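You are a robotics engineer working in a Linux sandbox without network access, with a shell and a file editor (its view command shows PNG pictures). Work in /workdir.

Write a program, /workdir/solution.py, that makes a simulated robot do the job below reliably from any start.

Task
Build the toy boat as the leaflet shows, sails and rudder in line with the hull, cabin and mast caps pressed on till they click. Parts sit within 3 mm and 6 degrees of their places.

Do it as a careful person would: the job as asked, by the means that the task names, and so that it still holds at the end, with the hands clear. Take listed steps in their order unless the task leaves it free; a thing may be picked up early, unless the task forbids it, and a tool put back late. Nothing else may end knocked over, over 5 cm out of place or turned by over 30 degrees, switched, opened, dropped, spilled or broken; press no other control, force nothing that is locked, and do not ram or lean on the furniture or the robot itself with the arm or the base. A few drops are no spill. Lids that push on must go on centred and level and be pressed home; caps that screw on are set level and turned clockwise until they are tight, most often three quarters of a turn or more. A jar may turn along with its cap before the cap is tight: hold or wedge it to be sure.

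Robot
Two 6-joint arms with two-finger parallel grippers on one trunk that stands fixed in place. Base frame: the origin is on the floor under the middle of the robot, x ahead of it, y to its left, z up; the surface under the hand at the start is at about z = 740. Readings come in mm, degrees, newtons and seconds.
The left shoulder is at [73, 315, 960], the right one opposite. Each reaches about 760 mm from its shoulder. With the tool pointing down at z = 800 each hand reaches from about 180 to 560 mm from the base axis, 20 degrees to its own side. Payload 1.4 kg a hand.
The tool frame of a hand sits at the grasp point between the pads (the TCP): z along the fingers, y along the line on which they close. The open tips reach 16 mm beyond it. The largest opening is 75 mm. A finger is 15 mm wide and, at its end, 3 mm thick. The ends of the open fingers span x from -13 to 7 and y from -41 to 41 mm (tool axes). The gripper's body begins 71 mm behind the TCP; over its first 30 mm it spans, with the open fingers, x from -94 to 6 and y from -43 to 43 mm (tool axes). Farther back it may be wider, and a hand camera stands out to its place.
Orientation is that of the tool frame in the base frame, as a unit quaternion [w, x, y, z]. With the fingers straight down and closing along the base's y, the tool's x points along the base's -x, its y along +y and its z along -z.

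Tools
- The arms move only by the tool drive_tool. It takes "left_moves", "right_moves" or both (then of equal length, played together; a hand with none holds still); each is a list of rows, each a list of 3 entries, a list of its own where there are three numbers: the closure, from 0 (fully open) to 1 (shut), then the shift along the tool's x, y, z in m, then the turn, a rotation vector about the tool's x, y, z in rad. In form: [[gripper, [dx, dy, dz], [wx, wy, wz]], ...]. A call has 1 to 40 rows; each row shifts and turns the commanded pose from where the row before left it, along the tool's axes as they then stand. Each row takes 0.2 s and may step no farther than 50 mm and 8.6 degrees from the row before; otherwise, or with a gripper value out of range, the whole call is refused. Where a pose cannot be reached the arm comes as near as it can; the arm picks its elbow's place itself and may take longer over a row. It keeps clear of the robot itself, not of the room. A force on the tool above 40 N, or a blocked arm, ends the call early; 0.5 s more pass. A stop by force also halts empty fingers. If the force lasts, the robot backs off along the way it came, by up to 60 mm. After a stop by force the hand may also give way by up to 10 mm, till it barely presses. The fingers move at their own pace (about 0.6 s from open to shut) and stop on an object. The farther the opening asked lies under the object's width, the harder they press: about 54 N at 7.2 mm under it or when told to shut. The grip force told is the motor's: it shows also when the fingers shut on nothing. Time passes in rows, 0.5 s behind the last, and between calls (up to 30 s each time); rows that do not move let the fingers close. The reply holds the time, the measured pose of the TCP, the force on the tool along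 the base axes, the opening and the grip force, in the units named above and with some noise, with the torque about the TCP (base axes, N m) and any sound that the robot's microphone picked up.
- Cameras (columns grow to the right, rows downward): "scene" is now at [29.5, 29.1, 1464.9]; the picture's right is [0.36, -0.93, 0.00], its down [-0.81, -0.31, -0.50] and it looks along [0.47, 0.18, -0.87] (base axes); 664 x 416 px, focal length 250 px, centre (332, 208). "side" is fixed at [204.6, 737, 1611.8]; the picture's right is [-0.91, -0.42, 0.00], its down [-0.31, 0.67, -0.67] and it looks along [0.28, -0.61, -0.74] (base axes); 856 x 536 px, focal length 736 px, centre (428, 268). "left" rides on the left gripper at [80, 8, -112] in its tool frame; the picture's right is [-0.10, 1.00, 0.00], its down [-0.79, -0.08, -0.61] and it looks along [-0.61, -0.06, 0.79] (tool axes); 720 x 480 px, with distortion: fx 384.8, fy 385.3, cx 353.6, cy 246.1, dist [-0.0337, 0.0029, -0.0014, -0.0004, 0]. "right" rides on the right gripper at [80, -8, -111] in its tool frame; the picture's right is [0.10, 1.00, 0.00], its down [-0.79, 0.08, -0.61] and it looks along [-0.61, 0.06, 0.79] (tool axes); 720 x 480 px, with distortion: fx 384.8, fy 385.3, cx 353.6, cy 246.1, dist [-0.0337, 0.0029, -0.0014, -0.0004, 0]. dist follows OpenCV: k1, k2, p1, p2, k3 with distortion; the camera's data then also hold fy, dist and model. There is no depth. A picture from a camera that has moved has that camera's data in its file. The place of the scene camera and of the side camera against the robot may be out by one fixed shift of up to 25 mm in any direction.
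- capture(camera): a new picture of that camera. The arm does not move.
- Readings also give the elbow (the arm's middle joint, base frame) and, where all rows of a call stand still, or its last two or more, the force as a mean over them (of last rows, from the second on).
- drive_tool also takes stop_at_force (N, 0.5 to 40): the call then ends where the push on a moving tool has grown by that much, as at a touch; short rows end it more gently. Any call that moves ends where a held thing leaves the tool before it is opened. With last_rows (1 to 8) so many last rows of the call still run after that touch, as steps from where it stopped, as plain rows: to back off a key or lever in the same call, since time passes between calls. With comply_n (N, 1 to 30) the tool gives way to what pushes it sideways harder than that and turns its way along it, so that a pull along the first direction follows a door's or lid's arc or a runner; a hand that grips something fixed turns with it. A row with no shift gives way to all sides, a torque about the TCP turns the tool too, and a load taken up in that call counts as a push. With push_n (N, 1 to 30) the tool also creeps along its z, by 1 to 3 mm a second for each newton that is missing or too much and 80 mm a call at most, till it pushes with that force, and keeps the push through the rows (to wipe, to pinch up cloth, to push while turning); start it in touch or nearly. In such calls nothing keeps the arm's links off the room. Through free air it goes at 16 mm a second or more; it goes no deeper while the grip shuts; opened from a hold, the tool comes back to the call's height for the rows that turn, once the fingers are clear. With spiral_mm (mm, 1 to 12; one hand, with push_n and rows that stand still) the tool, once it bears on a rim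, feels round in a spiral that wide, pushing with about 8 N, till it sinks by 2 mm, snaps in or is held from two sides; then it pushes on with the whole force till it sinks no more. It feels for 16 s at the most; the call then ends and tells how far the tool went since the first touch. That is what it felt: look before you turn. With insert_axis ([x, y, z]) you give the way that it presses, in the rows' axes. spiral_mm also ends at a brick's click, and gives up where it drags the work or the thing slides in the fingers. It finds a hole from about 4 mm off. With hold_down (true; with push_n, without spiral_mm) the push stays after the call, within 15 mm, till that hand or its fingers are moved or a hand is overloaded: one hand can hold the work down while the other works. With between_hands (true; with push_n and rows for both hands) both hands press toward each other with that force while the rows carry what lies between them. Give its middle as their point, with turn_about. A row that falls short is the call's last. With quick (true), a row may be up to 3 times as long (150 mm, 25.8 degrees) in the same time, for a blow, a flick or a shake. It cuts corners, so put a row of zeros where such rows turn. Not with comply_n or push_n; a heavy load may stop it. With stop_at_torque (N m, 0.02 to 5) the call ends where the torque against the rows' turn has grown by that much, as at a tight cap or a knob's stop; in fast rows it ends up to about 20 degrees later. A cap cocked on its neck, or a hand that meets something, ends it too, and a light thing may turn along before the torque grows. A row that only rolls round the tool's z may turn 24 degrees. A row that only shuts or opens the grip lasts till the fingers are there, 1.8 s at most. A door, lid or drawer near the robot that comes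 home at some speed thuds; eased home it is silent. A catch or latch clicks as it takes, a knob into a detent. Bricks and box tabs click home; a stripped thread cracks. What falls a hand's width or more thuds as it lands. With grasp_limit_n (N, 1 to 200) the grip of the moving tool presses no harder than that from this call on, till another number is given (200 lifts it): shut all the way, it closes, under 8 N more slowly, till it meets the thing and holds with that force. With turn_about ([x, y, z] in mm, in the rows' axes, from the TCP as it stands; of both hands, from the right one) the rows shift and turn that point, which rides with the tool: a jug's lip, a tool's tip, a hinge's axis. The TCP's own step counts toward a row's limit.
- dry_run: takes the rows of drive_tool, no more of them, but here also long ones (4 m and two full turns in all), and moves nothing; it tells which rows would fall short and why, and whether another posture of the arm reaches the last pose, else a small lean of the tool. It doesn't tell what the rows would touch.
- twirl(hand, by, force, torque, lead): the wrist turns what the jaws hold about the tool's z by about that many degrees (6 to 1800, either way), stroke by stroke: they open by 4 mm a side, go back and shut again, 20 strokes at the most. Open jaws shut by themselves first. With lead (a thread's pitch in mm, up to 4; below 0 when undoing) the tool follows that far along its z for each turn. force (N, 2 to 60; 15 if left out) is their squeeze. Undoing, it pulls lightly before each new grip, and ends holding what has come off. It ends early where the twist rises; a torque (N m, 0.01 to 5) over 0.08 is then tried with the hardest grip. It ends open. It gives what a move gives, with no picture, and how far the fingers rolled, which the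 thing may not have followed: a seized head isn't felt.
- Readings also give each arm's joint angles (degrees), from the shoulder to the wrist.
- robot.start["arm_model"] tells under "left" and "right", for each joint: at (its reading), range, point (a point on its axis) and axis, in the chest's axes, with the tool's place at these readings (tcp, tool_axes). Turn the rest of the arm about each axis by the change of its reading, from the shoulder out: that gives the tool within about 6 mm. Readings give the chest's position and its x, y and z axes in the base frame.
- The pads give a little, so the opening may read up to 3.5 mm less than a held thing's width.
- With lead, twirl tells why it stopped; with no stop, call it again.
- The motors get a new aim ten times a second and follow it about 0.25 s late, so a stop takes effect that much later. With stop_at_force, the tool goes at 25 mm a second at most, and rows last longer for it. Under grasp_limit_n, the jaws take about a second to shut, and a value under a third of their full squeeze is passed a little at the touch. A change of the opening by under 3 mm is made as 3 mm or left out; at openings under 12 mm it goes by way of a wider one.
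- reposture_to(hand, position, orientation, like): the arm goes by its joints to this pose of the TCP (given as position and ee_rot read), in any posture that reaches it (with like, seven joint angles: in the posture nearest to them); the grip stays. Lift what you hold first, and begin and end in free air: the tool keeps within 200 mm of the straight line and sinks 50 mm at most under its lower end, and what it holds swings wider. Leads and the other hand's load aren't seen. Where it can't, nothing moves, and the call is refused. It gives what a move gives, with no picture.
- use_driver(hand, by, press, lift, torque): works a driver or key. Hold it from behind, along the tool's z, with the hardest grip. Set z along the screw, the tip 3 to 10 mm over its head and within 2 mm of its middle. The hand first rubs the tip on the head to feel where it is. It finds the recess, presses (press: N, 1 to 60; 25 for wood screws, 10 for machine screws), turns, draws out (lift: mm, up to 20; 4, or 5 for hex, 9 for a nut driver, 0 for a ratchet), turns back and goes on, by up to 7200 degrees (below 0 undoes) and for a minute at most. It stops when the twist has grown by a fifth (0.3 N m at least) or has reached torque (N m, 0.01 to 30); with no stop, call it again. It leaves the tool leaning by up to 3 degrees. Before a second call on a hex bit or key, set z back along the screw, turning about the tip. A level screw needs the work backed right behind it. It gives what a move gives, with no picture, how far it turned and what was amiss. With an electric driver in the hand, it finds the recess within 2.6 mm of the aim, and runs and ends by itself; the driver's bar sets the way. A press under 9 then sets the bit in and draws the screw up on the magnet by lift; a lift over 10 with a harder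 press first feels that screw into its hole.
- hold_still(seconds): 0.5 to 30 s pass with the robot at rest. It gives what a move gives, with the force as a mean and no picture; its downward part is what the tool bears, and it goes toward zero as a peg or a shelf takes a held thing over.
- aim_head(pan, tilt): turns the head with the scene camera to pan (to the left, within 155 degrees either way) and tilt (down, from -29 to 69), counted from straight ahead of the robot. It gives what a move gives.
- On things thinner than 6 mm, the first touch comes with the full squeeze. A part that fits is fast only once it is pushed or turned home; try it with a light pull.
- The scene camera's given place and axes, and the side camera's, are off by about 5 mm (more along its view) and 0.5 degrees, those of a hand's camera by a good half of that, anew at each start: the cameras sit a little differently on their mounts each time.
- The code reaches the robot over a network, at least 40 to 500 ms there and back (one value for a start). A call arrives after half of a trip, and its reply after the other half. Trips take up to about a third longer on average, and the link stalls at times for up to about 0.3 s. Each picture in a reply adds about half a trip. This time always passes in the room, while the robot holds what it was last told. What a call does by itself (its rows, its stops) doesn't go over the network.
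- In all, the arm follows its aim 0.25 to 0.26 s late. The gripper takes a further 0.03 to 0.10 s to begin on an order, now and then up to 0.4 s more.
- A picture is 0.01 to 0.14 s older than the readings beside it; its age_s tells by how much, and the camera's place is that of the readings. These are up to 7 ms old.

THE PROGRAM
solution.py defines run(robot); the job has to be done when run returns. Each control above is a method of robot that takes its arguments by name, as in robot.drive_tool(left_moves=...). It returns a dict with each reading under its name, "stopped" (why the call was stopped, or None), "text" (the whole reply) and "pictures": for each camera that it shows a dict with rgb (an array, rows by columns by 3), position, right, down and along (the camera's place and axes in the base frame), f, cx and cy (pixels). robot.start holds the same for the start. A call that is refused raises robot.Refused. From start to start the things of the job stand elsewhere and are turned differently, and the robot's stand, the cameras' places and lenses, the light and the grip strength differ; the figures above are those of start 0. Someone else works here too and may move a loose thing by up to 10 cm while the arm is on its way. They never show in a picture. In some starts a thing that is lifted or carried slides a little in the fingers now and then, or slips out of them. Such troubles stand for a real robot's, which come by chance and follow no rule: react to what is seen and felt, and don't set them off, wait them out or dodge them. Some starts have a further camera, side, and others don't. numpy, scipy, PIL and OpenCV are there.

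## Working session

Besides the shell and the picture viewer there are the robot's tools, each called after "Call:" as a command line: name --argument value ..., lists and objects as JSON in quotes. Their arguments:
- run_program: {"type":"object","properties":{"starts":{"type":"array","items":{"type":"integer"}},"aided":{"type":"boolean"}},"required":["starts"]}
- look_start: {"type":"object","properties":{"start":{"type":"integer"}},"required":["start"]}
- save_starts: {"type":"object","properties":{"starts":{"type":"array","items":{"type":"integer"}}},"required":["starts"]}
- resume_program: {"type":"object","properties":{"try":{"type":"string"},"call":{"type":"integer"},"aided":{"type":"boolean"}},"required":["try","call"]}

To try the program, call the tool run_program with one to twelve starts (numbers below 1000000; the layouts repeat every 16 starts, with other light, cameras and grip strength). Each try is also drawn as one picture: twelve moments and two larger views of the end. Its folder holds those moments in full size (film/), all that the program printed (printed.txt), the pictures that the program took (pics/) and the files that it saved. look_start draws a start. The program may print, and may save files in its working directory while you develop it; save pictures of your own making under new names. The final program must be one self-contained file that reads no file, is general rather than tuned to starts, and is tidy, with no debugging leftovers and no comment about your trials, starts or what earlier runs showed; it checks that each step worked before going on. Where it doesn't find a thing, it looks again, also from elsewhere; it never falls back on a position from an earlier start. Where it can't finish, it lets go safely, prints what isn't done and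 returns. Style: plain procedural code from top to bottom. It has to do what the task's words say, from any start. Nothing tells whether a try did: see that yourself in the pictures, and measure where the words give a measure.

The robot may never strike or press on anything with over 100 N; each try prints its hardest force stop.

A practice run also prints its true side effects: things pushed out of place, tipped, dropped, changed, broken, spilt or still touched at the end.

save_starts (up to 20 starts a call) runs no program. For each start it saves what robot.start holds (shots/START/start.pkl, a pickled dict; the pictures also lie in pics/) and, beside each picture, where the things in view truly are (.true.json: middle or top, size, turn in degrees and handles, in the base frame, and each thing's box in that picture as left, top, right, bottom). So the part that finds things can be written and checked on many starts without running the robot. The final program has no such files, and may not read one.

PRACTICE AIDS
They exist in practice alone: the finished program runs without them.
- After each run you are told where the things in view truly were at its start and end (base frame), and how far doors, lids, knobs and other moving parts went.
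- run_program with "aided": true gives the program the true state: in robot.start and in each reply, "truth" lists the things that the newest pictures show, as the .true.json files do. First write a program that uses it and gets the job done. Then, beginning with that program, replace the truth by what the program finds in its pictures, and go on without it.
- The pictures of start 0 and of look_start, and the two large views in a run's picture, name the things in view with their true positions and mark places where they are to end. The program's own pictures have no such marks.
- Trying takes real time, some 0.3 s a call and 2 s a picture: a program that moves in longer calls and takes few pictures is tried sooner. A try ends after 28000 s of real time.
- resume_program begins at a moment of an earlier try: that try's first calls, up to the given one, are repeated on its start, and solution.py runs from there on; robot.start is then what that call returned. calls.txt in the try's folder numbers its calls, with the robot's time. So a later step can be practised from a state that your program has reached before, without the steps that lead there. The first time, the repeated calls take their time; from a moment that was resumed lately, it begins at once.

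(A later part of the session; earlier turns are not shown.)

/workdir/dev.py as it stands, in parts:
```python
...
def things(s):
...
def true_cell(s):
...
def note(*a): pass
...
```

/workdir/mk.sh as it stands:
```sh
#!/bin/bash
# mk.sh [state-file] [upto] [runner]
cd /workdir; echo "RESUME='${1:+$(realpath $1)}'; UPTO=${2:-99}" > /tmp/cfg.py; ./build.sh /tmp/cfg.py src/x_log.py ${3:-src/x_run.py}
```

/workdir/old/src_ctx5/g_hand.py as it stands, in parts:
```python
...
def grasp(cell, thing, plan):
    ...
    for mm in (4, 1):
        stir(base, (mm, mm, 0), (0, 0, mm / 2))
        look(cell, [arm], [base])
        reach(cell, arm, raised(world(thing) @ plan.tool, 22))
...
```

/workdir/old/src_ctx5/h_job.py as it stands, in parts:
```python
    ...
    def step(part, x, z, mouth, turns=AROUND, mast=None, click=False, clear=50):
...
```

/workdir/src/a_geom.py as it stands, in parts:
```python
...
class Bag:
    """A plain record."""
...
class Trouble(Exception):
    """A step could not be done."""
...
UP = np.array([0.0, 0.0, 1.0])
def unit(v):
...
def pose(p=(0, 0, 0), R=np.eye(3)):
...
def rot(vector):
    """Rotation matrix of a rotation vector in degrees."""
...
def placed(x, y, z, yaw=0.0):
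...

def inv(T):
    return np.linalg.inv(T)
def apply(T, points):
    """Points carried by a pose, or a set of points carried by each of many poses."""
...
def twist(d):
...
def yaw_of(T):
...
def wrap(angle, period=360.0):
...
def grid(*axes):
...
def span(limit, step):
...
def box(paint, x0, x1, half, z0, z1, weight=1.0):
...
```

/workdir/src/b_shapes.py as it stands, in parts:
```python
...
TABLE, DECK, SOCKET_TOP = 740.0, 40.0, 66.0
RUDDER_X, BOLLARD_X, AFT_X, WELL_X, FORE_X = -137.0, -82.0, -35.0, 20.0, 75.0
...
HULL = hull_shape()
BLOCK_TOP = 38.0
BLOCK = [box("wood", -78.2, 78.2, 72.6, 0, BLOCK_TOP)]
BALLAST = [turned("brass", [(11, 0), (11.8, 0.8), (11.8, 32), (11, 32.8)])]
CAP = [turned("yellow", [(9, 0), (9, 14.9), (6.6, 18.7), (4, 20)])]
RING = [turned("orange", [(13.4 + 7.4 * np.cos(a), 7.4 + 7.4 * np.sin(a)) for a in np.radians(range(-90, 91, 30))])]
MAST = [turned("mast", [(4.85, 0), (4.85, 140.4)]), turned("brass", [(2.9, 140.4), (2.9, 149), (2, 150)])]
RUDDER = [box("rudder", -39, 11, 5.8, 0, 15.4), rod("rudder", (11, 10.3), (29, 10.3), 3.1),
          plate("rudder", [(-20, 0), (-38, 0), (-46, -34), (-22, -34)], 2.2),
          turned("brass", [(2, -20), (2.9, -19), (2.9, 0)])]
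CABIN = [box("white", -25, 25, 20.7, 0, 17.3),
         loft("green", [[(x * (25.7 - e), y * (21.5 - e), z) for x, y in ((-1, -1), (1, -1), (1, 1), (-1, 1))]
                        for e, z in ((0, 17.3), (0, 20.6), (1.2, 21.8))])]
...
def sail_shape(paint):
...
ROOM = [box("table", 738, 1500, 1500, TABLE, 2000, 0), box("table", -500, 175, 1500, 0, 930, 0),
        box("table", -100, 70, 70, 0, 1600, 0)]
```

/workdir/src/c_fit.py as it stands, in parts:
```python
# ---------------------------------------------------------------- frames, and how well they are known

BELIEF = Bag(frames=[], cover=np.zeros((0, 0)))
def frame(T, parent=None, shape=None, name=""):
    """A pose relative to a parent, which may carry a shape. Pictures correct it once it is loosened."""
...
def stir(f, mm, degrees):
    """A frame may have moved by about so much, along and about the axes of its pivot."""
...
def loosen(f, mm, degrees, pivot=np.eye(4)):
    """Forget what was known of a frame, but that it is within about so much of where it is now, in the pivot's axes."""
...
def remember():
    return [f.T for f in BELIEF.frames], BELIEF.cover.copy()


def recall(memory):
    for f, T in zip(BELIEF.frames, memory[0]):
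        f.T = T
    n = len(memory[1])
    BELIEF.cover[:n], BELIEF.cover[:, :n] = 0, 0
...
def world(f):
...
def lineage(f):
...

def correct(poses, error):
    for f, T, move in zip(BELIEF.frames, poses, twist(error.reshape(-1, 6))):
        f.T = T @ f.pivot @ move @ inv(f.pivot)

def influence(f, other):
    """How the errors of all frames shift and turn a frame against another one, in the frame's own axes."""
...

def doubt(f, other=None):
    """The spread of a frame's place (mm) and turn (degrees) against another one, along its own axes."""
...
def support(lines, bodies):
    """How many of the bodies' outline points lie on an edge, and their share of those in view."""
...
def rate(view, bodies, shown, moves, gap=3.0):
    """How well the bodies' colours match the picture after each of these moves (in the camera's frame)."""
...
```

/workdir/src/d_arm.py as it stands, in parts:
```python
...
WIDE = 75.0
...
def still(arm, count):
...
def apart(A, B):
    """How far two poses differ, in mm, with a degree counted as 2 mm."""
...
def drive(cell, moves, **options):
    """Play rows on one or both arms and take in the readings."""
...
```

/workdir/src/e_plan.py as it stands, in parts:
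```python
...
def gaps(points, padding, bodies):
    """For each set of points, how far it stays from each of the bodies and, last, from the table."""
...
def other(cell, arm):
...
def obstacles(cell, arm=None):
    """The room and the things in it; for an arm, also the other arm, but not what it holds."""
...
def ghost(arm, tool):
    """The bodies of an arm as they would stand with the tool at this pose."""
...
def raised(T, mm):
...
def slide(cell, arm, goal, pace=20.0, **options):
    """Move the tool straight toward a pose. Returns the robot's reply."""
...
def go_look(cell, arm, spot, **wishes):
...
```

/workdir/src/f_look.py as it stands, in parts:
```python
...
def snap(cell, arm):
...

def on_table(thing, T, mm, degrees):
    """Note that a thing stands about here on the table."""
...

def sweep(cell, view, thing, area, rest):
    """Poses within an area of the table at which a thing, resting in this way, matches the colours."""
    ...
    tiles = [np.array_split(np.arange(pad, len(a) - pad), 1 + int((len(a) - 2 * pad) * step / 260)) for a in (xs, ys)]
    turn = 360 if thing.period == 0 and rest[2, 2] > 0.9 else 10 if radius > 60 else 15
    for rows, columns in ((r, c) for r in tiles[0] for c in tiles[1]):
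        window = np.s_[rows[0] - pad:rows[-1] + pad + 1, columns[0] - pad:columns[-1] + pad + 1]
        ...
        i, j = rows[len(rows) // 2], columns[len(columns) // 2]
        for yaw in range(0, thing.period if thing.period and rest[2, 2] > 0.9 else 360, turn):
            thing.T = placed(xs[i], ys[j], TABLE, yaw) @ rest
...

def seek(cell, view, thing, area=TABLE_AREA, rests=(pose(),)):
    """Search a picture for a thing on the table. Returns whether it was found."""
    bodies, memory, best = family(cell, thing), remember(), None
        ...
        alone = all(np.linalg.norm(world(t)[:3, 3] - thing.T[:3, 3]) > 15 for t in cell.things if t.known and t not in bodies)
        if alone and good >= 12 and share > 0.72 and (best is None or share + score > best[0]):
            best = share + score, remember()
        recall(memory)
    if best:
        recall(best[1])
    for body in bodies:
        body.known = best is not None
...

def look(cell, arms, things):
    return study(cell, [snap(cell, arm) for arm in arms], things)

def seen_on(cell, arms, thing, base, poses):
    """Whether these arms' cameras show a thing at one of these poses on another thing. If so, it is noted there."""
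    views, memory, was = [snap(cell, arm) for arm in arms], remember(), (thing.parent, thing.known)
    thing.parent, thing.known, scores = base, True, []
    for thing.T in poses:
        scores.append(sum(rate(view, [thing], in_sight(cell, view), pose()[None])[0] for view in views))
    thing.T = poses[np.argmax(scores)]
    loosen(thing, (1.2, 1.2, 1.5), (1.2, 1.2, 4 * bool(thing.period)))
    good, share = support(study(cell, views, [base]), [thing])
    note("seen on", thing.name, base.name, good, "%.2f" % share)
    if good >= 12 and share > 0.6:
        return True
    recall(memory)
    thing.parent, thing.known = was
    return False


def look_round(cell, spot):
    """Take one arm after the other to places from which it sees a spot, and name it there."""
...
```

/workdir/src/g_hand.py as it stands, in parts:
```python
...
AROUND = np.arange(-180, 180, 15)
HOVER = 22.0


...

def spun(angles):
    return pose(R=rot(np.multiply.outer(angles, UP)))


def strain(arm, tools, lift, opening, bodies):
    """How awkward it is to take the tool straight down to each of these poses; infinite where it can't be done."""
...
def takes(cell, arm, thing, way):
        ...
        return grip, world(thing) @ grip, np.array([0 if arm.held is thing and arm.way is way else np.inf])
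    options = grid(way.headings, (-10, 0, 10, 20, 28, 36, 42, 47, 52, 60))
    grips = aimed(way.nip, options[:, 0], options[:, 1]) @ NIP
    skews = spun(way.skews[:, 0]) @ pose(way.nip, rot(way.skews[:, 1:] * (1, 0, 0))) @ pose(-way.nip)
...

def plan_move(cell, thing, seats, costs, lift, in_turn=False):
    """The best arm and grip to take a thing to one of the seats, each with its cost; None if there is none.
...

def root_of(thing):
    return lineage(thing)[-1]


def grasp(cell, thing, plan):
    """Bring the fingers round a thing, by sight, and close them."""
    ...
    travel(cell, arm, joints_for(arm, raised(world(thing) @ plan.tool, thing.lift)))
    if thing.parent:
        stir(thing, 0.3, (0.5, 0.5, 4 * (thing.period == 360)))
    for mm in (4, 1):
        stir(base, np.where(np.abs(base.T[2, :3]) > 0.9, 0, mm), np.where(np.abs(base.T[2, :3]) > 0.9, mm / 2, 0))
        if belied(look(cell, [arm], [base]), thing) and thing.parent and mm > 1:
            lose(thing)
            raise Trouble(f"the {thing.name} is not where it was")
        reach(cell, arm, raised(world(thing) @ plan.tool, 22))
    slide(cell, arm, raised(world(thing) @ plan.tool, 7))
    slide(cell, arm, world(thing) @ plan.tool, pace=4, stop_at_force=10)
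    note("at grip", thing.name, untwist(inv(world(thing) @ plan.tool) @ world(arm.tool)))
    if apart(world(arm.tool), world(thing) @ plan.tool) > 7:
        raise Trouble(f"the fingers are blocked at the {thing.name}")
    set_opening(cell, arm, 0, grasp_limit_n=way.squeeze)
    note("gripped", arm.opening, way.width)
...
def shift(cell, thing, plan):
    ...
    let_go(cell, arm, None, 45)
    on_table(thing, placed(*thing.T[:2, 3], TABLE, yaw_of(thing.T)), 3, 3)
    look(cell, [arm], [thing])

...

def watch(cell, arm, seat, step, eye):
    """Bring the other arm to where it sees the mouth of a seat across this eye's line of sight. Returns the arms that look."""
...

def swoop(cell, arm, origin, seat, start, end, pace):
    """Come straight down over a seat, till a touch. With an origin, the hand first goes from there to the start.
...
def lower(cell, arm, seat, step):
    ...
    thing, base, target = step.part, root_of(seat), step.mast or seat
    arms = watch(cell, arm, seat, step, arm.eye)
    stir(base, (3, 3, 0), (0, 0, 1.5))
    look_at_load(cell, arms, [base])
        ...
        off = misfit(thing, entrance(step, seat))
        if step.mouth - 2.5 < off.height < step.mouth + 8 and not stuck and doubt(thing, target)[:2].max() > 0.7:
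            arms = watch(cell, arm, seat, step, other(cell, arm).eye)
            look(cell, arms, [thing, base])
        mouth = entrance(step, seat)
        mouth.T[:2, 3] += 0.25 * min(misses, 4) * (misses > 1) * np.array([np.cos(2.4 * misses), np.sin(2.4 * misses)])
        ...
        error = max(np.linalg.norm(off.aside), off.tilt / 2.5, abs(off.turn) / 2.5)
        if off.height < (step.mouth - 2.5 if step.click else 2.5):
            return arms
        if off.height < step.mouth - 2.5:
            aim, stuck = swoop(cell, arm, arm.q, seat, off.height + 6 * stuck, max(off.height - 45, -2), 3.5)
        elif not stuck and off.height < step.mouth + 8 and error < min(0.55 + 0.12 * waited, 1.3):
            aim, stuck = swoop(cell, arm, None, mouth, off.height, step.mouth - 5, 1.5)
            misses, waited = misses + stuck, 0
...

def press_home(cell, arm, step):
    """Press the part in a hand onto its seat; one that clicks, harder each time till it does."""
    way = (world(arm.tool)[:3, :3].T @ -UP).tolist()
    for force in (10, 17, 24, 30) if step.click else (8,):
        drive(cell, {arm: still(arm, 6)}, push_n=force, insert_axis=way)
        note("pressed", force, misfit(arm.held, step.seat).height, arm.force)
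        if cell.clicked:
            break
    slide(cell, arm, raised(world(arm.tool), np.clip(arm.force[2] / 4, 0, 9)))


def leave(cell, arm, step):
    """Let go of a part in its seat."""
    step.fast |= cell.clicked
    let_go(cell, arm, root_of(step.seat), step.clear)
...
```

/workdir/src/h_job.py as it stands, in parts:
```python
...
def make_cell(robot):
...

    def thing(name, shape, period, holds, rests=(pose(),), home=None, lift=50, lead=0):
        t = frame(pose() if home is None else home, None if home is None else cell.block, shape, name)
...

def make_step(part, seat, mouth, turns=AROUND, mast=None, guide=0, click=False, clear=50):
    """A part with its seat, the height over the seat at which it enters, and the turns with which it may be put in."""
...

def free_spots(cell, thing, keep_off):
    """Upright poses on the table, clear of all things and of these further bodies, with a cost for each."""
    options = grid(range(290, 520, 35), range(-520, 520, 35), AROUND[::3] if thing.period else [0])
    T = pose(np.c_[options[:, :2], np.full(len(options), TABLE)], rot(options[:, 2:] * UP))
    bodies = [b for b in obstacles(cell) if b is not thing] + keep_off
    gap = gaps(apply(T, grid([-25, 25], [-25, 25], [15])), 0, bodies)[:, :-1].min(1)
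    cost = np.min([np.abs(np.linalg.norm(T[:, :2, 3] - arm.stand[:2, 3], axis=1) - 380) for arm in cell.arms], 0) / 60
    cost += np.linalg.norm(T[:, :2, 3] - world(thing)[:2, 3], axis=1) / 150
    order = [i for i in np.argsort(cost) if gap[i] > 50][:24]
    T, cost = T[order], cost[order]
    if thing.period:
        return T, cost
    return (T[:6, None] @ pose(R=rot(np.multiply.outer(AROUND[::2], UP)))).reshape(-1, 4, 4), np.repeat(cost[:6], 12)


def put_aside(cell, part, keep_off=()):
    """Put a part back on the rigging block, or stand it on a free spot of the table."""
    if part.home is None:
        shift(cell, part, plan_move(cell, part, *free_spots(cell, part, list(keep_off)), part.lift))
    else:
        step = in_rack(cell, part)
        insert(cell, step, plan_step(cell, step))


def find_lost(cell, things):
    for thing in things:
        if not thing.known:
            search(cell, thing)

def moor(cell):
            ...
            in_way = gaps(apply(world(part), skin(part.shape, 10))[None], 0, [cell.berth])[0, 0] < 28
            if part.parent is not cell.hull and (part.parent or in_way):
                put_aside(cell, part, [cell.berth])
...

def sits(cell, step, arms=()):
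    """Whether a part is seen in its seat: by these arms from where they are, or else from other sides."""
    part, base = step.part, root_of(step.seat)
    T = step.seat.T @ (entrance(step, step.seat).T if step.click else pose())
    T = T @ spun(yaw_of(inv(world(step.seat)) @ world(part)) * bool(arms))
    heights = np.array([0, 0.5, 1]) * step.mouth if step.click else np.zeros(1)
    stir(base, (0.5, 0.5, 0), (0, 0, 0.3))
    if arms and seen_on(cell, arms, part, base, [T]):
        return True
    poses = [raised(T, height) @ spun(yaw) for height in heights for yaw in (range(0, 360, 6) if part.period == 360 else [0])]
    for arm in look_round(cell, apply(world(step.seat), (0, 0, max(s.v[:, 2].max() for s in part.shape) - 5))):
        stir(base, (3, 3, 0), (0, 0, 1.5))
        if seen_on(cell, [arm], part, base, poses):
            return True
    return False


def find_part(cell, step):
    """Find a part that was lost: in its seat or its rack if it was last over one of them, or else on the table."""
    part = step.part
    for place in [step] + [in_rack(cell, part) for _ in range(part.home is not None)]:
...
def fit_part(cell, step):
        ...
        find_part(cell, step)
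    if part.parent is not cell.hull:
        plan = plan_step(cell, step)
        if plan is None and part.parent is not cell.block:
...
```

```bash
cd /workdir; export OPENBLAS_NUM_THREADS=1; python - <<'E'
from sub import *
sub('b_','box("table", -100, 70, 70, 0, 1600, 0)]','box("table", -100, 95, 95, 0, 1600, 0)]')
# --- looking
between('c_','def doubt(','# ------','''def spread(f, other=None):
    """The covariance of a frame's place (mm) and turn (degrees) against another one, in its own axes."""
    G = influence(f, other)
    return G @ BELIEF.cover @ G.T


def doubt(f, other=None):
    return np.sqrt(np.maximum(np.diag(spread(f, other)), 0))


''')
between('f_','def on_table(','def sweep(','''def upright(T):
    return T[2, 2] > 0.9


def on_table(thing, T, mm, degrees):
    """Note that a thing rests about here on the table."""
    thing.parent, thing.T, thing.known = None, T, True
    lying = 1 - upright(T)
    loosen(thing, (mm, mm, 0.2 + lying), (0.1 + 2 * lying, 0.1 + 2 * lying, degrees), pose(middle(thing), T[:3, :3].T))


def middle(thing):
    corners = np.vstack([s.v for s in thing.shape])
    return (corners.min(0) + corners.max(0)) / 2


''')
sub('f_','''    turn = 360 if thing.period == 0 and rest[2, 2] > 0.9 else 10 if radius > 60 else 15
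''','''    yaws = range(0, max(thing.period, 1) if abs(rest[2, 2]) > 0.9 else 360, 10 if radius > 60 else 15)
''')
sub('f_','''        for yaw in range(0, thing.period if thing.period and rest[2, 2] > 0.9 else 360, turn):''','''        for yaw in yaws:''')
sub('f_','''def seek(cell, view, thing, area=TABLE_AREA, rests=(pose(),)):
    """Search a picture for a thing on the table. Returns whether it was found."""''','''def seek(cell, view, thing, area=TABLE_AREA, rests=(pose(),)):
    """Search a picture for a thing that rests on the table in one of these ways. Returns whether it was found."""''')
sub('f_','''        if alone and good >= 12 and share > 0.72 and (best is None or share + score > best[0]):
            best = share + score, remember()
        recall(memory)
    if best:
        recall(best[1])
''','''        if alone and good >= 12 and share > 0.72 and (best is None or share + score > best[0]):
            best = share + score, remember()
        recall(memory)
    if best:
        recall(best[1])
''')
sub('c_','''    return [f.T for f in BELIEF.frames], BELIEF.cover.copy()


def recall(memory):
    for f, T in zip(BELIEF.frames, memory[0]):
        f.T = T
''','''    return [(f.T, f.pivot) for f in BELIEF.frames], BELIEF.cover.copy()


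def recall(memory):
    for f, entry in zip(BELIEF.frames, memory[0]):
        f.T, f.pivot = entry
''')
sub('c_','''    for f, T, move in zip(BELIEF.frames, poses, twist(error.reshape(-1, 6))):
        f.T = T @ f.pivot @ move @ inv(f.pivot)''','''    for f, (T, pivot), move in zip(BELIEF.frames, poses, twist(error.reshape(-1, 6))):
        f.T = T @ pivot @ move @ inv(pivot)''')
between('f_','''        if thing.parent:
            regain''','def look(cell','''        if thing.parent:
            regain(cell, views, thing)
            continue
        if not any(seek(cell, view, thing, was[:2, 3] + [[-130], [130]], thing.rests) for view in views):
            raise Trouble(f"the {thing.name} is not where it was")
        turn = yaw_of(inv(was) @ thing.T)
        if upright(was) and upright(thing.T):
            thing.T = thing.T @ spun(wrap(turn, thing.period or 0.01) - turn)
        if apart(thing.T, was) > 16:
            raise Trouble(f"the {thing.name} has been moved")
    return match(cell, views, things)


''')
between('f_','def seen_on(','def look_round(','''def seen_on(cell, arms, thing, base, poses):
    """Whether these arms' cameras show a thing at one of these poses on another thing. If so, it is noted there."""
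    views, memory, was = [snap(cell, arm) for arm in arms], remember(), (thing.parent, thing.known)
    thing.parent, thing.known, scores = base, True, []
    for thing.T in poses:
        scores.append(sum(rate(view, [thing], in_sight(cell, view), pose()[None])[0] for view in views))
    thing.T, play = poses[np.argmax(scores)], 0.4 if base.parent else 1.2
    loosen(thing, (play, play, 1.5), (play, play, 4 * bool(thing.period)), pose(middle(thing) * UP * bool(base.parent)))
    good, share = support(study(cell, views, [root_of(base)]), [thing])
    note("seen on", thing.name, base.name, good, "%.2f" % share)
    if good >= 12 and share > 0.6:
        return True
    recall(memory)
    thing.parent, thing.known = was
    return False


''')
sub('g_','''def root_of(thing):
    return lineage(thing)[-1]


''','')
sub('c_','''def correct(''','''def root_of(f):
    return lineage(f)[-1]


def correct(''')
sub('g_','''def spun(angles):
    return pose(R=rot(np.multiply.outer(angles, UP)))


''','')
sub('a_','''def inv(T):''','''def spun(angles):
    return pose(R=rot(np.multiply.outer(angles, UP)))


def inv(T):''')
# --- hand
sub('g_','''    options = grid(way.headings, (-10, 0, 10, 20, 28, 36, 42, 47, 52, 60))
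''','''    options = grid(way.headings, PITCHES if upright(world(thing)) else np.r_[STEEP_PITCHES, -STEEP_PITCHES])
''')
sub('g_','''HOVER = 22.0
''','''PITCHES, STEEP_PITCHES = (-10, 0, 10, 20, 28, 36, 42, 47, 52, 60), np.array([42, 47, 52, 60, 75, 90, 128, 135])
HOVER = 22.0
''')
between('g_','def plan_move(','def grasp(','''def plan_move(cell, thing, seats, costs, lift, in_turn=False, watched=False):
    """The best arm and grip to take a thing to one of the seats, each with its cost; None if there is none.

    With in_turn, each seat is reached by way of those before it. With watched, the two hands' cameras should
    look at the seat from different sides.
    """
    best, bodies = None, [b for b in obstacles(cell) if b not in family(cell, thing)]
    for arm, way in ((a, w) for a in cell.arms for w in thing.holds):
        grips, tools, taking = takes(cell, arm, thing, way)
        able = np.flatnonzero(np.isfinite(taking))
        if len(able):
            ends = seats @ grips[able, None]
            leaving = strain(arm, ends, lift, min(way.width + 12, WIDE), bodies)
            total = taking[able, None] + costs + (np.maximum.accumulate(leaving, 1) if in_turn else leaving)
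            total += 4 * watched * (1 - (ends[..., :2, 1] @ unit((seats[0] - other(cell, arm).stand)[:2, 3])) ** 2)
            i, j = np.unravel_index(total.argmin(), total.shape)
            if total[i, j] < (best.cost if best else np.inf):
                best = Bag(arm=arm, way=way, grip=grips[able[i]], tool=inv(world(thing)) @ tools[able[i]],
                           seat=seats[j], cost=total[i, j])
    return best


def plan_step(cell, step):
    """The best way to take a step's part to its seat, turned as little as may be."""
    turns, period = np.array(step.turns, float), step.part.period
    costs = (wrap(turns, period) / 25) ** 2 if period else 0 * turns
    return plan_move(cell, step.part, world(step.seat) @ spun(turns), costs, step.mouth + step.guide + HOVER - 6, watched=True)


''')
sub('g_','''        stir(base, np.where(np.abs(base.T[2, :3]) > 0.9, 0, mm), np.where(np.abs(base.T[2, :3]) > 0.9, mm / 2, 0))
''','''        stir(base, (mm, mm, 0), (0, 0, mm / 2))
''')
sub('g_','''    on_table(thing, placed(*thing.T[:2, 3], TABLE, yaw_of(thing.T)), 3, 3)
''','''    on_table(thing, pose(np.r_[thing.T[:2, 3], plan.seat[2, 3]], plan.seat[:3, :3]), 3, 3)
''')
between('g_','def watch(','def swoop(','''def watch(cell, arm, seat, step, line):
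    """Bring the other arm to where it sees the mouth of a seat across a line. Returns the arms that look."""
    helper, mouth = other(cell, arm), apply(world(seat), (0, 0, step.mouth - step.part.lead + 8))
    avoid = ghost(arm, over(step.part, seat, 0)) + ghost(arm, over(step.part, seat, step.clear))
    return [arm] + [helper] * go_look(cell, helper, mouth, across=np.degrees(np.arctan2(line[1], line[0])), avoid=avoid)


''')
sub('g_','''    arms = watch(cell, arm, seat, step, arm.eye)
''','''    arms = watch(cell, arm, seat, step, (world(seat) - world(arm.eye))[:2, 3])
''')
sub('g_','''        if step.mouth - 2.5 < off.height < step.mouth + 8 and not stuck and doubt(thing, target)[:2].max() > 0.7:
            arms = watch(cell, arm, seat, step, other(cell, arm).eye)
            look(cell, arms, [thing, base])
''','''        variances, lines = np.linalg.eigh(spread(thing, target)[:2, :2])
        line, sight = world(thing)[:2, :2] @ lines[:, 1], unit((world(seat) - world(arms[-1].eye))[:2, 3])
        if step.mouth - 2.5 < off.height < step.mouth + 8 and not stuck and variances[1] > 0.5 and abs(line @ sight) > 0.7:
            arms = watch(cell, arm, seat, step, line)
            look(cell, arms, [thing, base])
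''')
sub('g_','''        if off.height < (step.mouth - 2.5 if step.click else 2.5):
            return arms
        if off.height < step.mouth - 2.5:
''','''        entered = off.height < step.mouth - (2.5 if np.linalg.norm(off.aside) < 2 else 6)
        if entered and off.height < (0.56 * step.mouth if step.click else 2.5):
            return arms
        if entered:
''')
sub('g_','''            aim, stuck = swoop(cell, arm, None, mouth, off.height, step.mouth - 5, 1.5)''','''            aim, stuck = swoop(cell, arm, None, mouth, off.height, step.mouth - 5.5, 1.5)''')
between('g_','def press_home(','def leave(','''def press_home(cell, arm, step):
    """Press the part in a hand onto its seat; one that clicks, harder each time till it does."""
    way = (world(arm.tool)[:3, :3].T @ -UP).tolist()
    for force in (10, 17, 24, 30) if step.click else (8,):
        drive(cell, {arm: still(arm, 6)}, push_n=force, insert_axis=way)
        note("pressed", force, misfit(arm.held, step.seat).height, arm.force)
        if cell.clicked:
            break
        if misfit(arm.held, step.seat).height > step.mouth / 2:
            raise Trouble(f"the {step.part.name} bears on the rim of its seat")
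    slide(cell, arm, raised(world(arm.tool), np.clip(arm.force[2] / 4, 0, 9)))


''')
# --- job
between('h_','    def thing(name','def make_step(','''    def thing(name, shape, period, holds, rests=((0, 0, 0),), home=None, lift=50, lead=0):
        t = frame(pose() if home is None else home, None if home is None else cell.block, shape, name)
        t.known, t.period, t.holds, t.home, t.lift, t.lead = False, period, holds, home, lift, lead
        t.rests = [resting(t, turn) for turn in rests]
        cell.things.append(loosen(t, (0.5, 0.5, 0.3), (0.7, 0.7, 4 * bool(period))))
        return t

    standing, lying, overturned = (0, 0, 0), (0, 90, 0), (0, 180, 0)
    cell.hull = thing("hull", HULL, 360, [hold((AFT_X, 0, 53), 20, AROUND, [0])])
    cell.block = thing("rigging block", BLOCK, 360, [])
    cell.ballast = thing("ballast", BALLAST, 0, [hold((0, 0, 27.5), 23.6)], (standing, lying))
    by_walls = [hold((0, 0, 11), 43, (0, 180), (-12, 0, 12), spare=14),
                hold((0, 0, 11), 51.4, (90, 270), (-12, 0, 12), spare=12, cost=0.5)]
    cell.cabin = thing("cabin", CABIN, 180, by_walls, (standing, lying, (90, 0, 0), overturned))
    cell.ring = thing("life ring", RING, 0, [hold((0, 0, 8.8), 41.6)])
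    cell.caps = [thing("mast cap", CAP, 0, [hold((0, 0, 11), 18)], (standing, lying, overturned)) for _ in range(2)]
    by_shaft = [hold((0, 0, 105), 9.7), hold((-3.2, 0, 105), 9.7, [0], [0], cost=3)]
    cell.masts = [thing("mast", MAST, 0, by_shaft, [lying], placed(x, -47.5, 12)) for x in (15, -45)]
    by_tube = [hold((0, 0, 94), 16.2, np.add.outer((0, 180), span(28, 14)).ravel(), [0], spare=7),
               hold((0, 0, 103.5), 16.2, (90, 270), [0], spare=5, cost=9)]
    cell.sails = [thing(paint + " sail", sail_shape(paint), 360, by_tube, [(90, -2.9, 2.9), (-90, -2.9, -2.9)],
                        twist((19.7, y, BLOCK_TOP, 0, -1.3, 0)), lift=55) for paint, y in (("red", 52.6), ("white", 2.7))]
    by_head = [hold((-5, 0, 9.5), 11.2, (0, 180), span(12, 12), spare=10),
               hold((-5, 0, 9.5), 11.2, (0, 180), (-24, 24), spare=24),
               hold((-30, 0, 12.5), 11.8, [180], span(21, 7), (-23, -18, -12, -6, 6, 12, 18, 23), spare=19, squeeze=25, cost=3)]
    by_ends = [hold((-5, 2.2 * sign, 10.3), 68, [-90 * sign], [0], cost=14) for sign in (1, -1)]
    cell.rudder = thing("rudder", RUDDER, 360, by_head + by_ends, [(90, 0, 0), (-90, 0, 0)],
                        placed(64.3, 52.6, BLOCK_TOP, 180), lead=20)
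    return cell


''')
sub('f_','''def sweep(''','''def resting(thing, turn):
    """The pose, over the point of the table under its middle, of a thing that rests there turned in this way."""
    T = pose(R=rot(turn)) @ pose(-middle(thing) * np.any(turn))
    return pose(-apply(T, np.vstack([s.v for s in thing.shape]))[:, 2].min() * UP) @ T


def sweep(''')
between('h_','def free_spots(','def find_lost(','''def free_spots(cell, thing, keep_off):
    """Poses on the table, clear of all things and of these further bodies, with a cost for each."""
    spots, radius = grid(range(290, 520, 35), range(-520, 520, 35), [TABLE]), size_of(thing)
    bodies = [b for b in obstacles(cell) if b is not thing] + list(keep_off)
    gap = gaps(spots[:, None] + np.clip(radius, 25, 70) * grid([-1, 0, 1], [-1, 0, 1], [0]) + 15 * UP, 0, bodies)[:, :-1].min(1)
    cost = np.min([np.abs(np.linalg.norm(spots[:, :2] - arm.stand[:2, 3], axis=1) - 360) for arm in cell.arms], 0) / 60
    cost += np.linalg.norm(spots[:, :2] - world(thing)[:2, 3], axis=1) / 150
    order = [i for i in np.argsort(cost) if gap[i] > 50][:6]
    seats, costs = [], []
    for i, rest, yaw in ((i, r, y) for i in order for r in thing.rests if r[2, 2] > -0.5 for y in AROUND[::2]):
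        seat = placed(*spots[i], yaw) @ rest
        arm = min(cell.arms, key=lambda a: np.linalg.norm(spots[i] - a.stand[:3, 3]))
        if upright(rest) or seat[:2, 2] @ unit(spots[i, :2] - arm.stand[:2, 3]) > 0.8:
            seats.append(seat)
            costs.append(cost[i] + 20 * (not upright(rest)))
    return np.array(seats), np.array(costs)


def put_aside(cell, part, keep_off=()):
    """Put a part back on the rigging block or stand it on a free spot; failing that, lay it there with its top away."""
    plan = part.home is not None and plan_step(cell, in_rack(cell, part))
    if plan:
        insert(cell, in_rack(cell, part), plan)
    else:
        shift(cell, part, plan_move(cell, part, *free_spots(cell, part, keep_off), part.lift))


''')
sub('h_','''            if part.parent is not cell.hull and (part.parent or in_way):''','''            if root_of(part) is not cell.hull and (part.parent or in_way):''')
between('h_','def sits(','def find_part(','''def sits(cell, step, arms=()):
    """Whether a part is seen in its seat: by these arms from where they are, or else from other sides."""
    part, base = step.part, step.mast or step.seat.parent
    T = inv(world(base)) @ world(step.seat)
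    if step.mast:
        T = placed(0, 0, T[2, 3], yaw_of(T))
        stir(step.mast, 0.1, (1.2, 1.2, 0))
    stir(root_of(base), (0.5, 0.5, 0), (0, 0, 0.3))
    if arms and seen_on(cell, arms, part, base, [T @ spun(yaw_of(inv(world(step.seat)) @ world(part)))]):
        return True
    heights = np.array([0, 0.5, 1]) * step.mouth if step.click else np.zeros(1)
    poses = [raised(T, height) @ spun(yaw) for height in heights for yaw in (range(0, 360, 6) if part.period == 360 else [0])]
    for arm in look_round(cell, apply(world(step.seat), (0, 0, 2 * middle(part)[2] - 5))):
        stir(root_of(base), (3, 3, 0), (0, 0, 1.5))
        if seen_on(cell, [arm], part, base, poses):
            return True
    return False


''')
sub('h_','''    if part.parent is not cell.hull:
        plan = plan_step''','''    if root_of(part) is not cell.hull:
        plan = plan_step''')
sub('h_','apply(world(step.seat), (0, 0, 2 * middle(part)[2] - 5))','apply(world(step.seat), (0, 0, max(s.v[:, 2].max() for s in part.shape) - 5))')
E
grep -n 'stir(base\|stir(cell.hull\|stir(root' src/[a-h]_*.py
python - <<'E'
import sys; sys.path.insert(0,'/workdir')
from dev import *
c=true_cell(0)
for t in c.things: print(t.name,[ (r[:3,3].round(1).tolist(), r[2,:3].round(3).tolist()) for r in t.rests])
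E
time python t_plan.py 0 1 2 3 4 5 6 7
```

```text
src/g_hand.py:85:        stir(base, (mm, mm, 0), (0, 0, mm / 2))
src/g_hand.py:202:    stir(base, (3, 3, 0), (0, 0, 1.5))
src/g_hand.py:232:        stir(base, (0.4, 0.4, 0), (0, 0, 0.2))
src/g_hand.py:288:        stir(base, (1, 1, 0), (0, 0, 0.5))
src/h_job.py:153:    stir(root_of(base), (0.5, 0.5, 0), (0, 0, 0.3))
src/h_job.py:159:        stir(root_of(base), (3, 3, 0), (0, 0, 1.5))
src/h_job.py:205:    stir(cell.hull, (3, 3, 0), (0, 0, 1.5))
hull [([0.0, 0.0, 0.0], [0.0, 0.0, 1.0])]
rigging block [([0.0, 0.0, 0.0], [0.0, 0.0, 1.0])]
ballast [([0.0, 0.0, 0.0], [0.0, 0.0, 1.0]), ([-16.4, 0.0, 11.9], [-1.0, 0.0, 0.0])]
cabin [([0.0, 0.0, 0.0], [0.0, 0.0, 1.0]), ([-10.9, 0.0, 25.7], [-1.0, 0.0, 0.0]), ([0.0, 10.9, 21.5], [0.0, 1.0, 0.0]), ([-0.0, 0.0, 21.8], [-0.0, 0.0, -1.0])]
life ring [([0.0, 0.0, 0.0], [0.0, 0.0, 1.0])]
mast cap [([0.0, 0.0, 0.0], [0.0, 0.0, 1.0]), ([-10.0, 0.0, 9.0], [-1.0, 0.0, 0.0]), ([-0.0, 0.0, 20.0], [-0.0, 0.0, -1.0])]
mast cap [([0.0, 0.0, 0.0], [0.0, 0.0, 1.0]), ([-10.0, 0.0, 9.0], [-1.0, 0.0, 0.0]), ([-0.0, 0.0, 20.0], [-0.0, 0.0, -1.0])]
mast [([-75.0, 0.0, 4.9], [-1.0, 0.0, 0.0])]
mast [([-75.0, 0.0, 4.9], [-1.0, 0.0, 0.0])]
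red sail [([40.8, 54.4, 8.2], [0.064, 0.998, -0.001]), ([40.8, -54.4, 8.2], [0.064, -0.998, -0.001])]
white sail [([40.8, 54.4, 8.2], [0.064, 0.998, -0.001]), ([40.8, -54.4, 8.2], [0.064, -0.998, -0.001])]
rudder [([8.5, -9.3, 5.8], [0.0, 1.0, 0.0]), ([8.5, 9.3, 5.8], [0.0, -1.0, 0.0])]
0 3s [310.  60.] -105 L20/6.9 | stay 4.3/5.8 | ball R10/1.9 | cabi R20/2.2 | rudd L0/7.0t12 | ring L36/5.6 | mast L20/0.7 | mast L20/0.6 | sail L28/2.2t15 | sail L28/2.4t15 | cap L28/0.9 | cap L42/1.6
1 3s [310.  60.] -90 L20/5.0 | stay 2.5/3.9 | ball R42/4.3 | cabi L52/5.7 | rudd L0/5.9t0 | ring R10/3.4 | mast L28/0.6 | mast L20/0.6 | sail L28/1.9t15 | sail L28/1.8t15 | cap R28/0.9 | cap R42/1.5
2 2s [350.  80.] -60 R42/8.3 | stay 3.7/5.2 | ball L10/1.6 | cabi R20/2.1 | rudd L28/6.8t-12 | ring R10/4.3 | mast L28/0.6 | mast L20/0.6 | sail L28/16.3t-30 | sail L28/12.8t-75 | cap R28/0.8 | cap R28/1.0
3 3s [310.  40.] -105 L20/6.5 | stay 3.1/4.6 | ball R10/2.0 | cabi L36/5.3 | rudd L28/6.8t24 | ring R10/2.2 | mast L28/0.8 | mast L20/0.6 | sail L28/10.9t-60 | sail L28/5.8t-30 | cap R20/0.8 | cap R28/1.1
4 3s [310.  60.] -90 L28/14.9 | away ballast R20/1.8 | stay 11.1/12.5 | ball R10/2.6 | cabi R20/3.2 | rudd L10/14.1r18t0 | ring R28/4.9 | mast L28/0.7 | mast L20/0.6 | sail L28/1.9t15 | sail L28/1.7t15 | cap R20/0.8 | cap R28/1.3
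5 3s [310.   0.] -75 R20/6.6 | stay 4.3/5.8 | ball R10/3.7 | cabi R10/2.4 | rudd L28/6.6t-0 | ring R28/4.7 | mast L20/0.7 | mast L20/0.6 | sail L28/1.8t-0 | sail L28/1.5t-0 | cap R28/0.9 | cap L47/2.1
6 3s [310.  40.] -75 R10/11.1 | away ballast R20/2.8 | stay 2.7/4.2 | ball R10/3.4 | cabi R10/2.8 | rudd L28/6.4t-0 | ring R36/5.9 | mast L20/0.6 | mast L20/0.6 | sail L28/1.9t-0 | sail L20/1.8t-0 | cap R28/0.9 | cap R28/1.3
7 3s [310.  40.] -90 R20/4.8 | stay 2.4/3.9 | ball L20/3.1 | cabi R36/4.0 | rudd L0/6.1t0 | ring R28/4.2 | mast L28/0.6 | mast L20/0.6 | sail L20/3.7t15 | sail L20/2.3t15 | cap R20/0.9 | cap R36/1.6
real	0m23.167s
user	0m21.883s
sys	0m0.559s
```

```bash
cd /workdir; export OPENBLAS_NUM_THREADS=1; python - <<'E'
from sub import *
sub('g_','in_turn=False, watched=False):','in_turn=False, watched=0.0):')
sub('g_','''With in_turn, each seat is reached by way of those before it. With watched, the two hands' cameras should
    look at the seat from different sides.''','''With in_turn, each seat is reached by way of those before it. watched is the cost of having the two hands'
    cameras look at the seat along the same line.''')
sub('g_','total += 4 * watched *','total += watched *')
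sub('g_','''    return plan_move(cell, step.part, world(step.seat) @ spun(turns), costs, step.mouth + step.guide + HOVER - 6, watched=True)''',
'''    return plan_move(cell, step.part, world(step.seat) @ spun(turns), costs, step.mouth + step.guide + HOVER - 6,
                     watched=4.0 if step.mast else 1.0)''')
E
python t_plan.py 1 3 8 9 10 11 12 13 14 15; ./mk.sh runs/019_start11/state_0355_sail.pkl
```

```text
1 3s [310.  60.] -90 L20/5.0 | stay 2.5/3.9 | ball R42/4.0 | cabi L52/3.7 | rudd L0/3.5t0 | ring R10/3.2 | mast L28/0.6 | mast L20/0.6 | sail L28/1.9t15 | sail L28/1.8t15 | cap R28/0.9 | cap R42/1.5
3 3s [310.  40.] -105 L20/6.5 | stay 3.1/4.6 | ball R10/1.7 | cabi L36/2.7 | rudd L0/4.4t0 | ring R10/2.2 | mast L28/0.7 | mast L20/0.6 | sail L28/10.9t-60 | sail L28/5.8t-30 | cap R20/0.8 | cap R28/1.1
8 3s [310.  20.] -105 R60/13.2 | stay 7.1/8.5 | ball R20/1.9 | cabi R10/1.4 | rudd L10/7.5r12t0 | ring L10/2.2 | mast L28/0.8 | mast L20/0.6 | sail L28/2.1t15 | sail L28/2.1t15 | cap R20/0.8 | cap L20/0.9
9 3s [310.   0.] -75 R28/9.8 | away mast cap R20/2.7 | stay 4.2/5.7 | ball L10/1.6 | cabi R20/1.9 | rudd L28/4.8t-0 | ring R0/3.1 | mast L20/0.7 | mast L20/0.6 | sail L28/1.7t-0 | sail L28/1.5t-0 | cap L47/2.0 | cap R20/0.9
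10 3s [310.  60.] -90 L20/6.1 | stay 3.2/4.6 | ball L20/2.3 | cabi L52/3.5 | rudd L0/4.2t0 | ring L28/4.4 | mast L28/0.6 | mast L20/0.6 | sail L28/1.8t15 | sail L28/1.7t15 | cap L20/0.9 | cap L20/0.8
11 3s [310.  40.] -90 L20/7.4 | stay 5.3/6.8 | ball L10/1.9 | cabi R28/2.3 | rudd L0/7.3r6t0 | ring L20/2.9 | mast L28/0.6 | mast L20/0.6 | sail L42/4.7t0 | sail L28/1.8t15 | cap L28/0.9 | cap L20/0.9
12 3s [310.   0.] -75 L36/10.0 | away ballast R20/2.0 | stay 4.7/4.8 | ball R10/2.1 | cabi R28/2.2 | rudd L28/4.5t-0 | ring L0/1.9 | mast L28/0.7 | mast L20/0.6 | sail L28/16.1t-45 | sail L20/2.1t-0 | cap R20/0.8 | cap L20/0.9
13 3s [310.  40.] -105 L20/4.9 | stay 2.2/3.7 | ball L28/2.9 | cabi R20/1.4 | rudd L0/3.3t0 | ring R20/3.1 | mast L20/0.7 | mast L20/0.6 | sail L28/2.2t15 | sail L28/2.3t15 | cap R20/0.9 | cap R28/1.2
14 3s [330.   0.] -120 L28/5.5 | stay 2.9/4.4 | ball R10/1.5 | cabi R20/1.5 | rudd L0/3.3t0 | ring R42/5.3 | mast L20/1.0 | mast L20/0.6 | sail L28/3.0t15 | sail L28/3.1t15 | cap R20/0.8 | cap R28/0.8
15 3s [310.  60.] -90 R36/6.0 | stay 2.6/4.1 | ball R28/2.6 | cabi R20/1.8 | rudd L0/3.6t0 | ring R10/3.1 | mast L28/0.6 | mast L20/0.6 | sail L28/2.1t15 | sail L28/1.8t15 | cap R28/0.9 | cap L28/1.0
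```

Call:
resume_program --try "019_start11" --call 355 --aided true

```text
start 11: the program ran to its end; ended at 2540 s after 601 calls; force stops 0; side effects: none; picture: runs/020_start11/film.png
truly, at the start (base frame, mm): boat hull middle [333.0, 219.0, 773.0], turned -98.0 degrees; ballast weight middle [460.0, 44.0, 756.0], turned -54.0 degrees; life ring middle [563.0, 70.0, 747.0], turned -76.0 degrees; rudder middle [556.0, 530.0, 769.0], turned 123.0 degrees; mast middle [408.0, 575.0, 827.0], turned -57.0 degrees; white sail middle [462.0, 584.0, 831.0], turned -57.0 degrees; mast middle [440.0, 525.0, 827.0], turned -57.0 degrees; red sail middle [504.0, 611.0, 831.0], turned -57.0 degrees; boat cabin middle [587.0, -86.0, 751.0], turned 81.0 degrees; mast cap middle [501.0, 161.0, 750.0], turned -44.0 degrees; mast cap middle [430.0, -38.0, 750.0], turned -164.0 degrees; rigging block middle [472.0, 563.0, 777.0], turned -57.0 degrees
truly, at the end (base frame, mm): boat hull middle [312.0, 41.0, 773.0], turned -89.0 degrees; life ring middle [310.0, 123.0, 787.0], turned -135.0 degrees; rudder middle [310.0, 186.0, 771.0], turned -92.0 degrees; mast middle [312.0, 76.0, 855.0], turned -156.0 degrees; white sail middle [392.0, 143.0, 768.0], turned -67.0 degrees; mast middle [313.0, -31.0, 855.0], turned -174.0 degrees; red sail middle [314.0, 10.0, 858.0], turned -92.0 degrees; boat cabin middle [312.0, 21.0, 791.0], turned 90.0 degrees; mast cap middle [312.0, 76.0, 930.0], turned -24.0 degrees; mast cap middle [312.0, -28.0, 930.0], turned -138.0 degrees; rigging block middle [472.0, 563.0, 777.0], turned -57.0 degrees
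TROUBLE 504 the mast cap does not go in
TROUBLE 646 the mast cap does not go in
TROUBLE 721 the hull is not where it was
TROUBLE 761 the hull is not to be seen
TROUBLE 800 the hull is not to be seen
TROUBLE 839 the hull is not to be seen
TROUBLE 878 the hull is not to be seen
TROUBLE 917 the hull is not to be seen
TROUBLE 956 the hull is not to be seen
FAILED cap the hull is not to be seen
```

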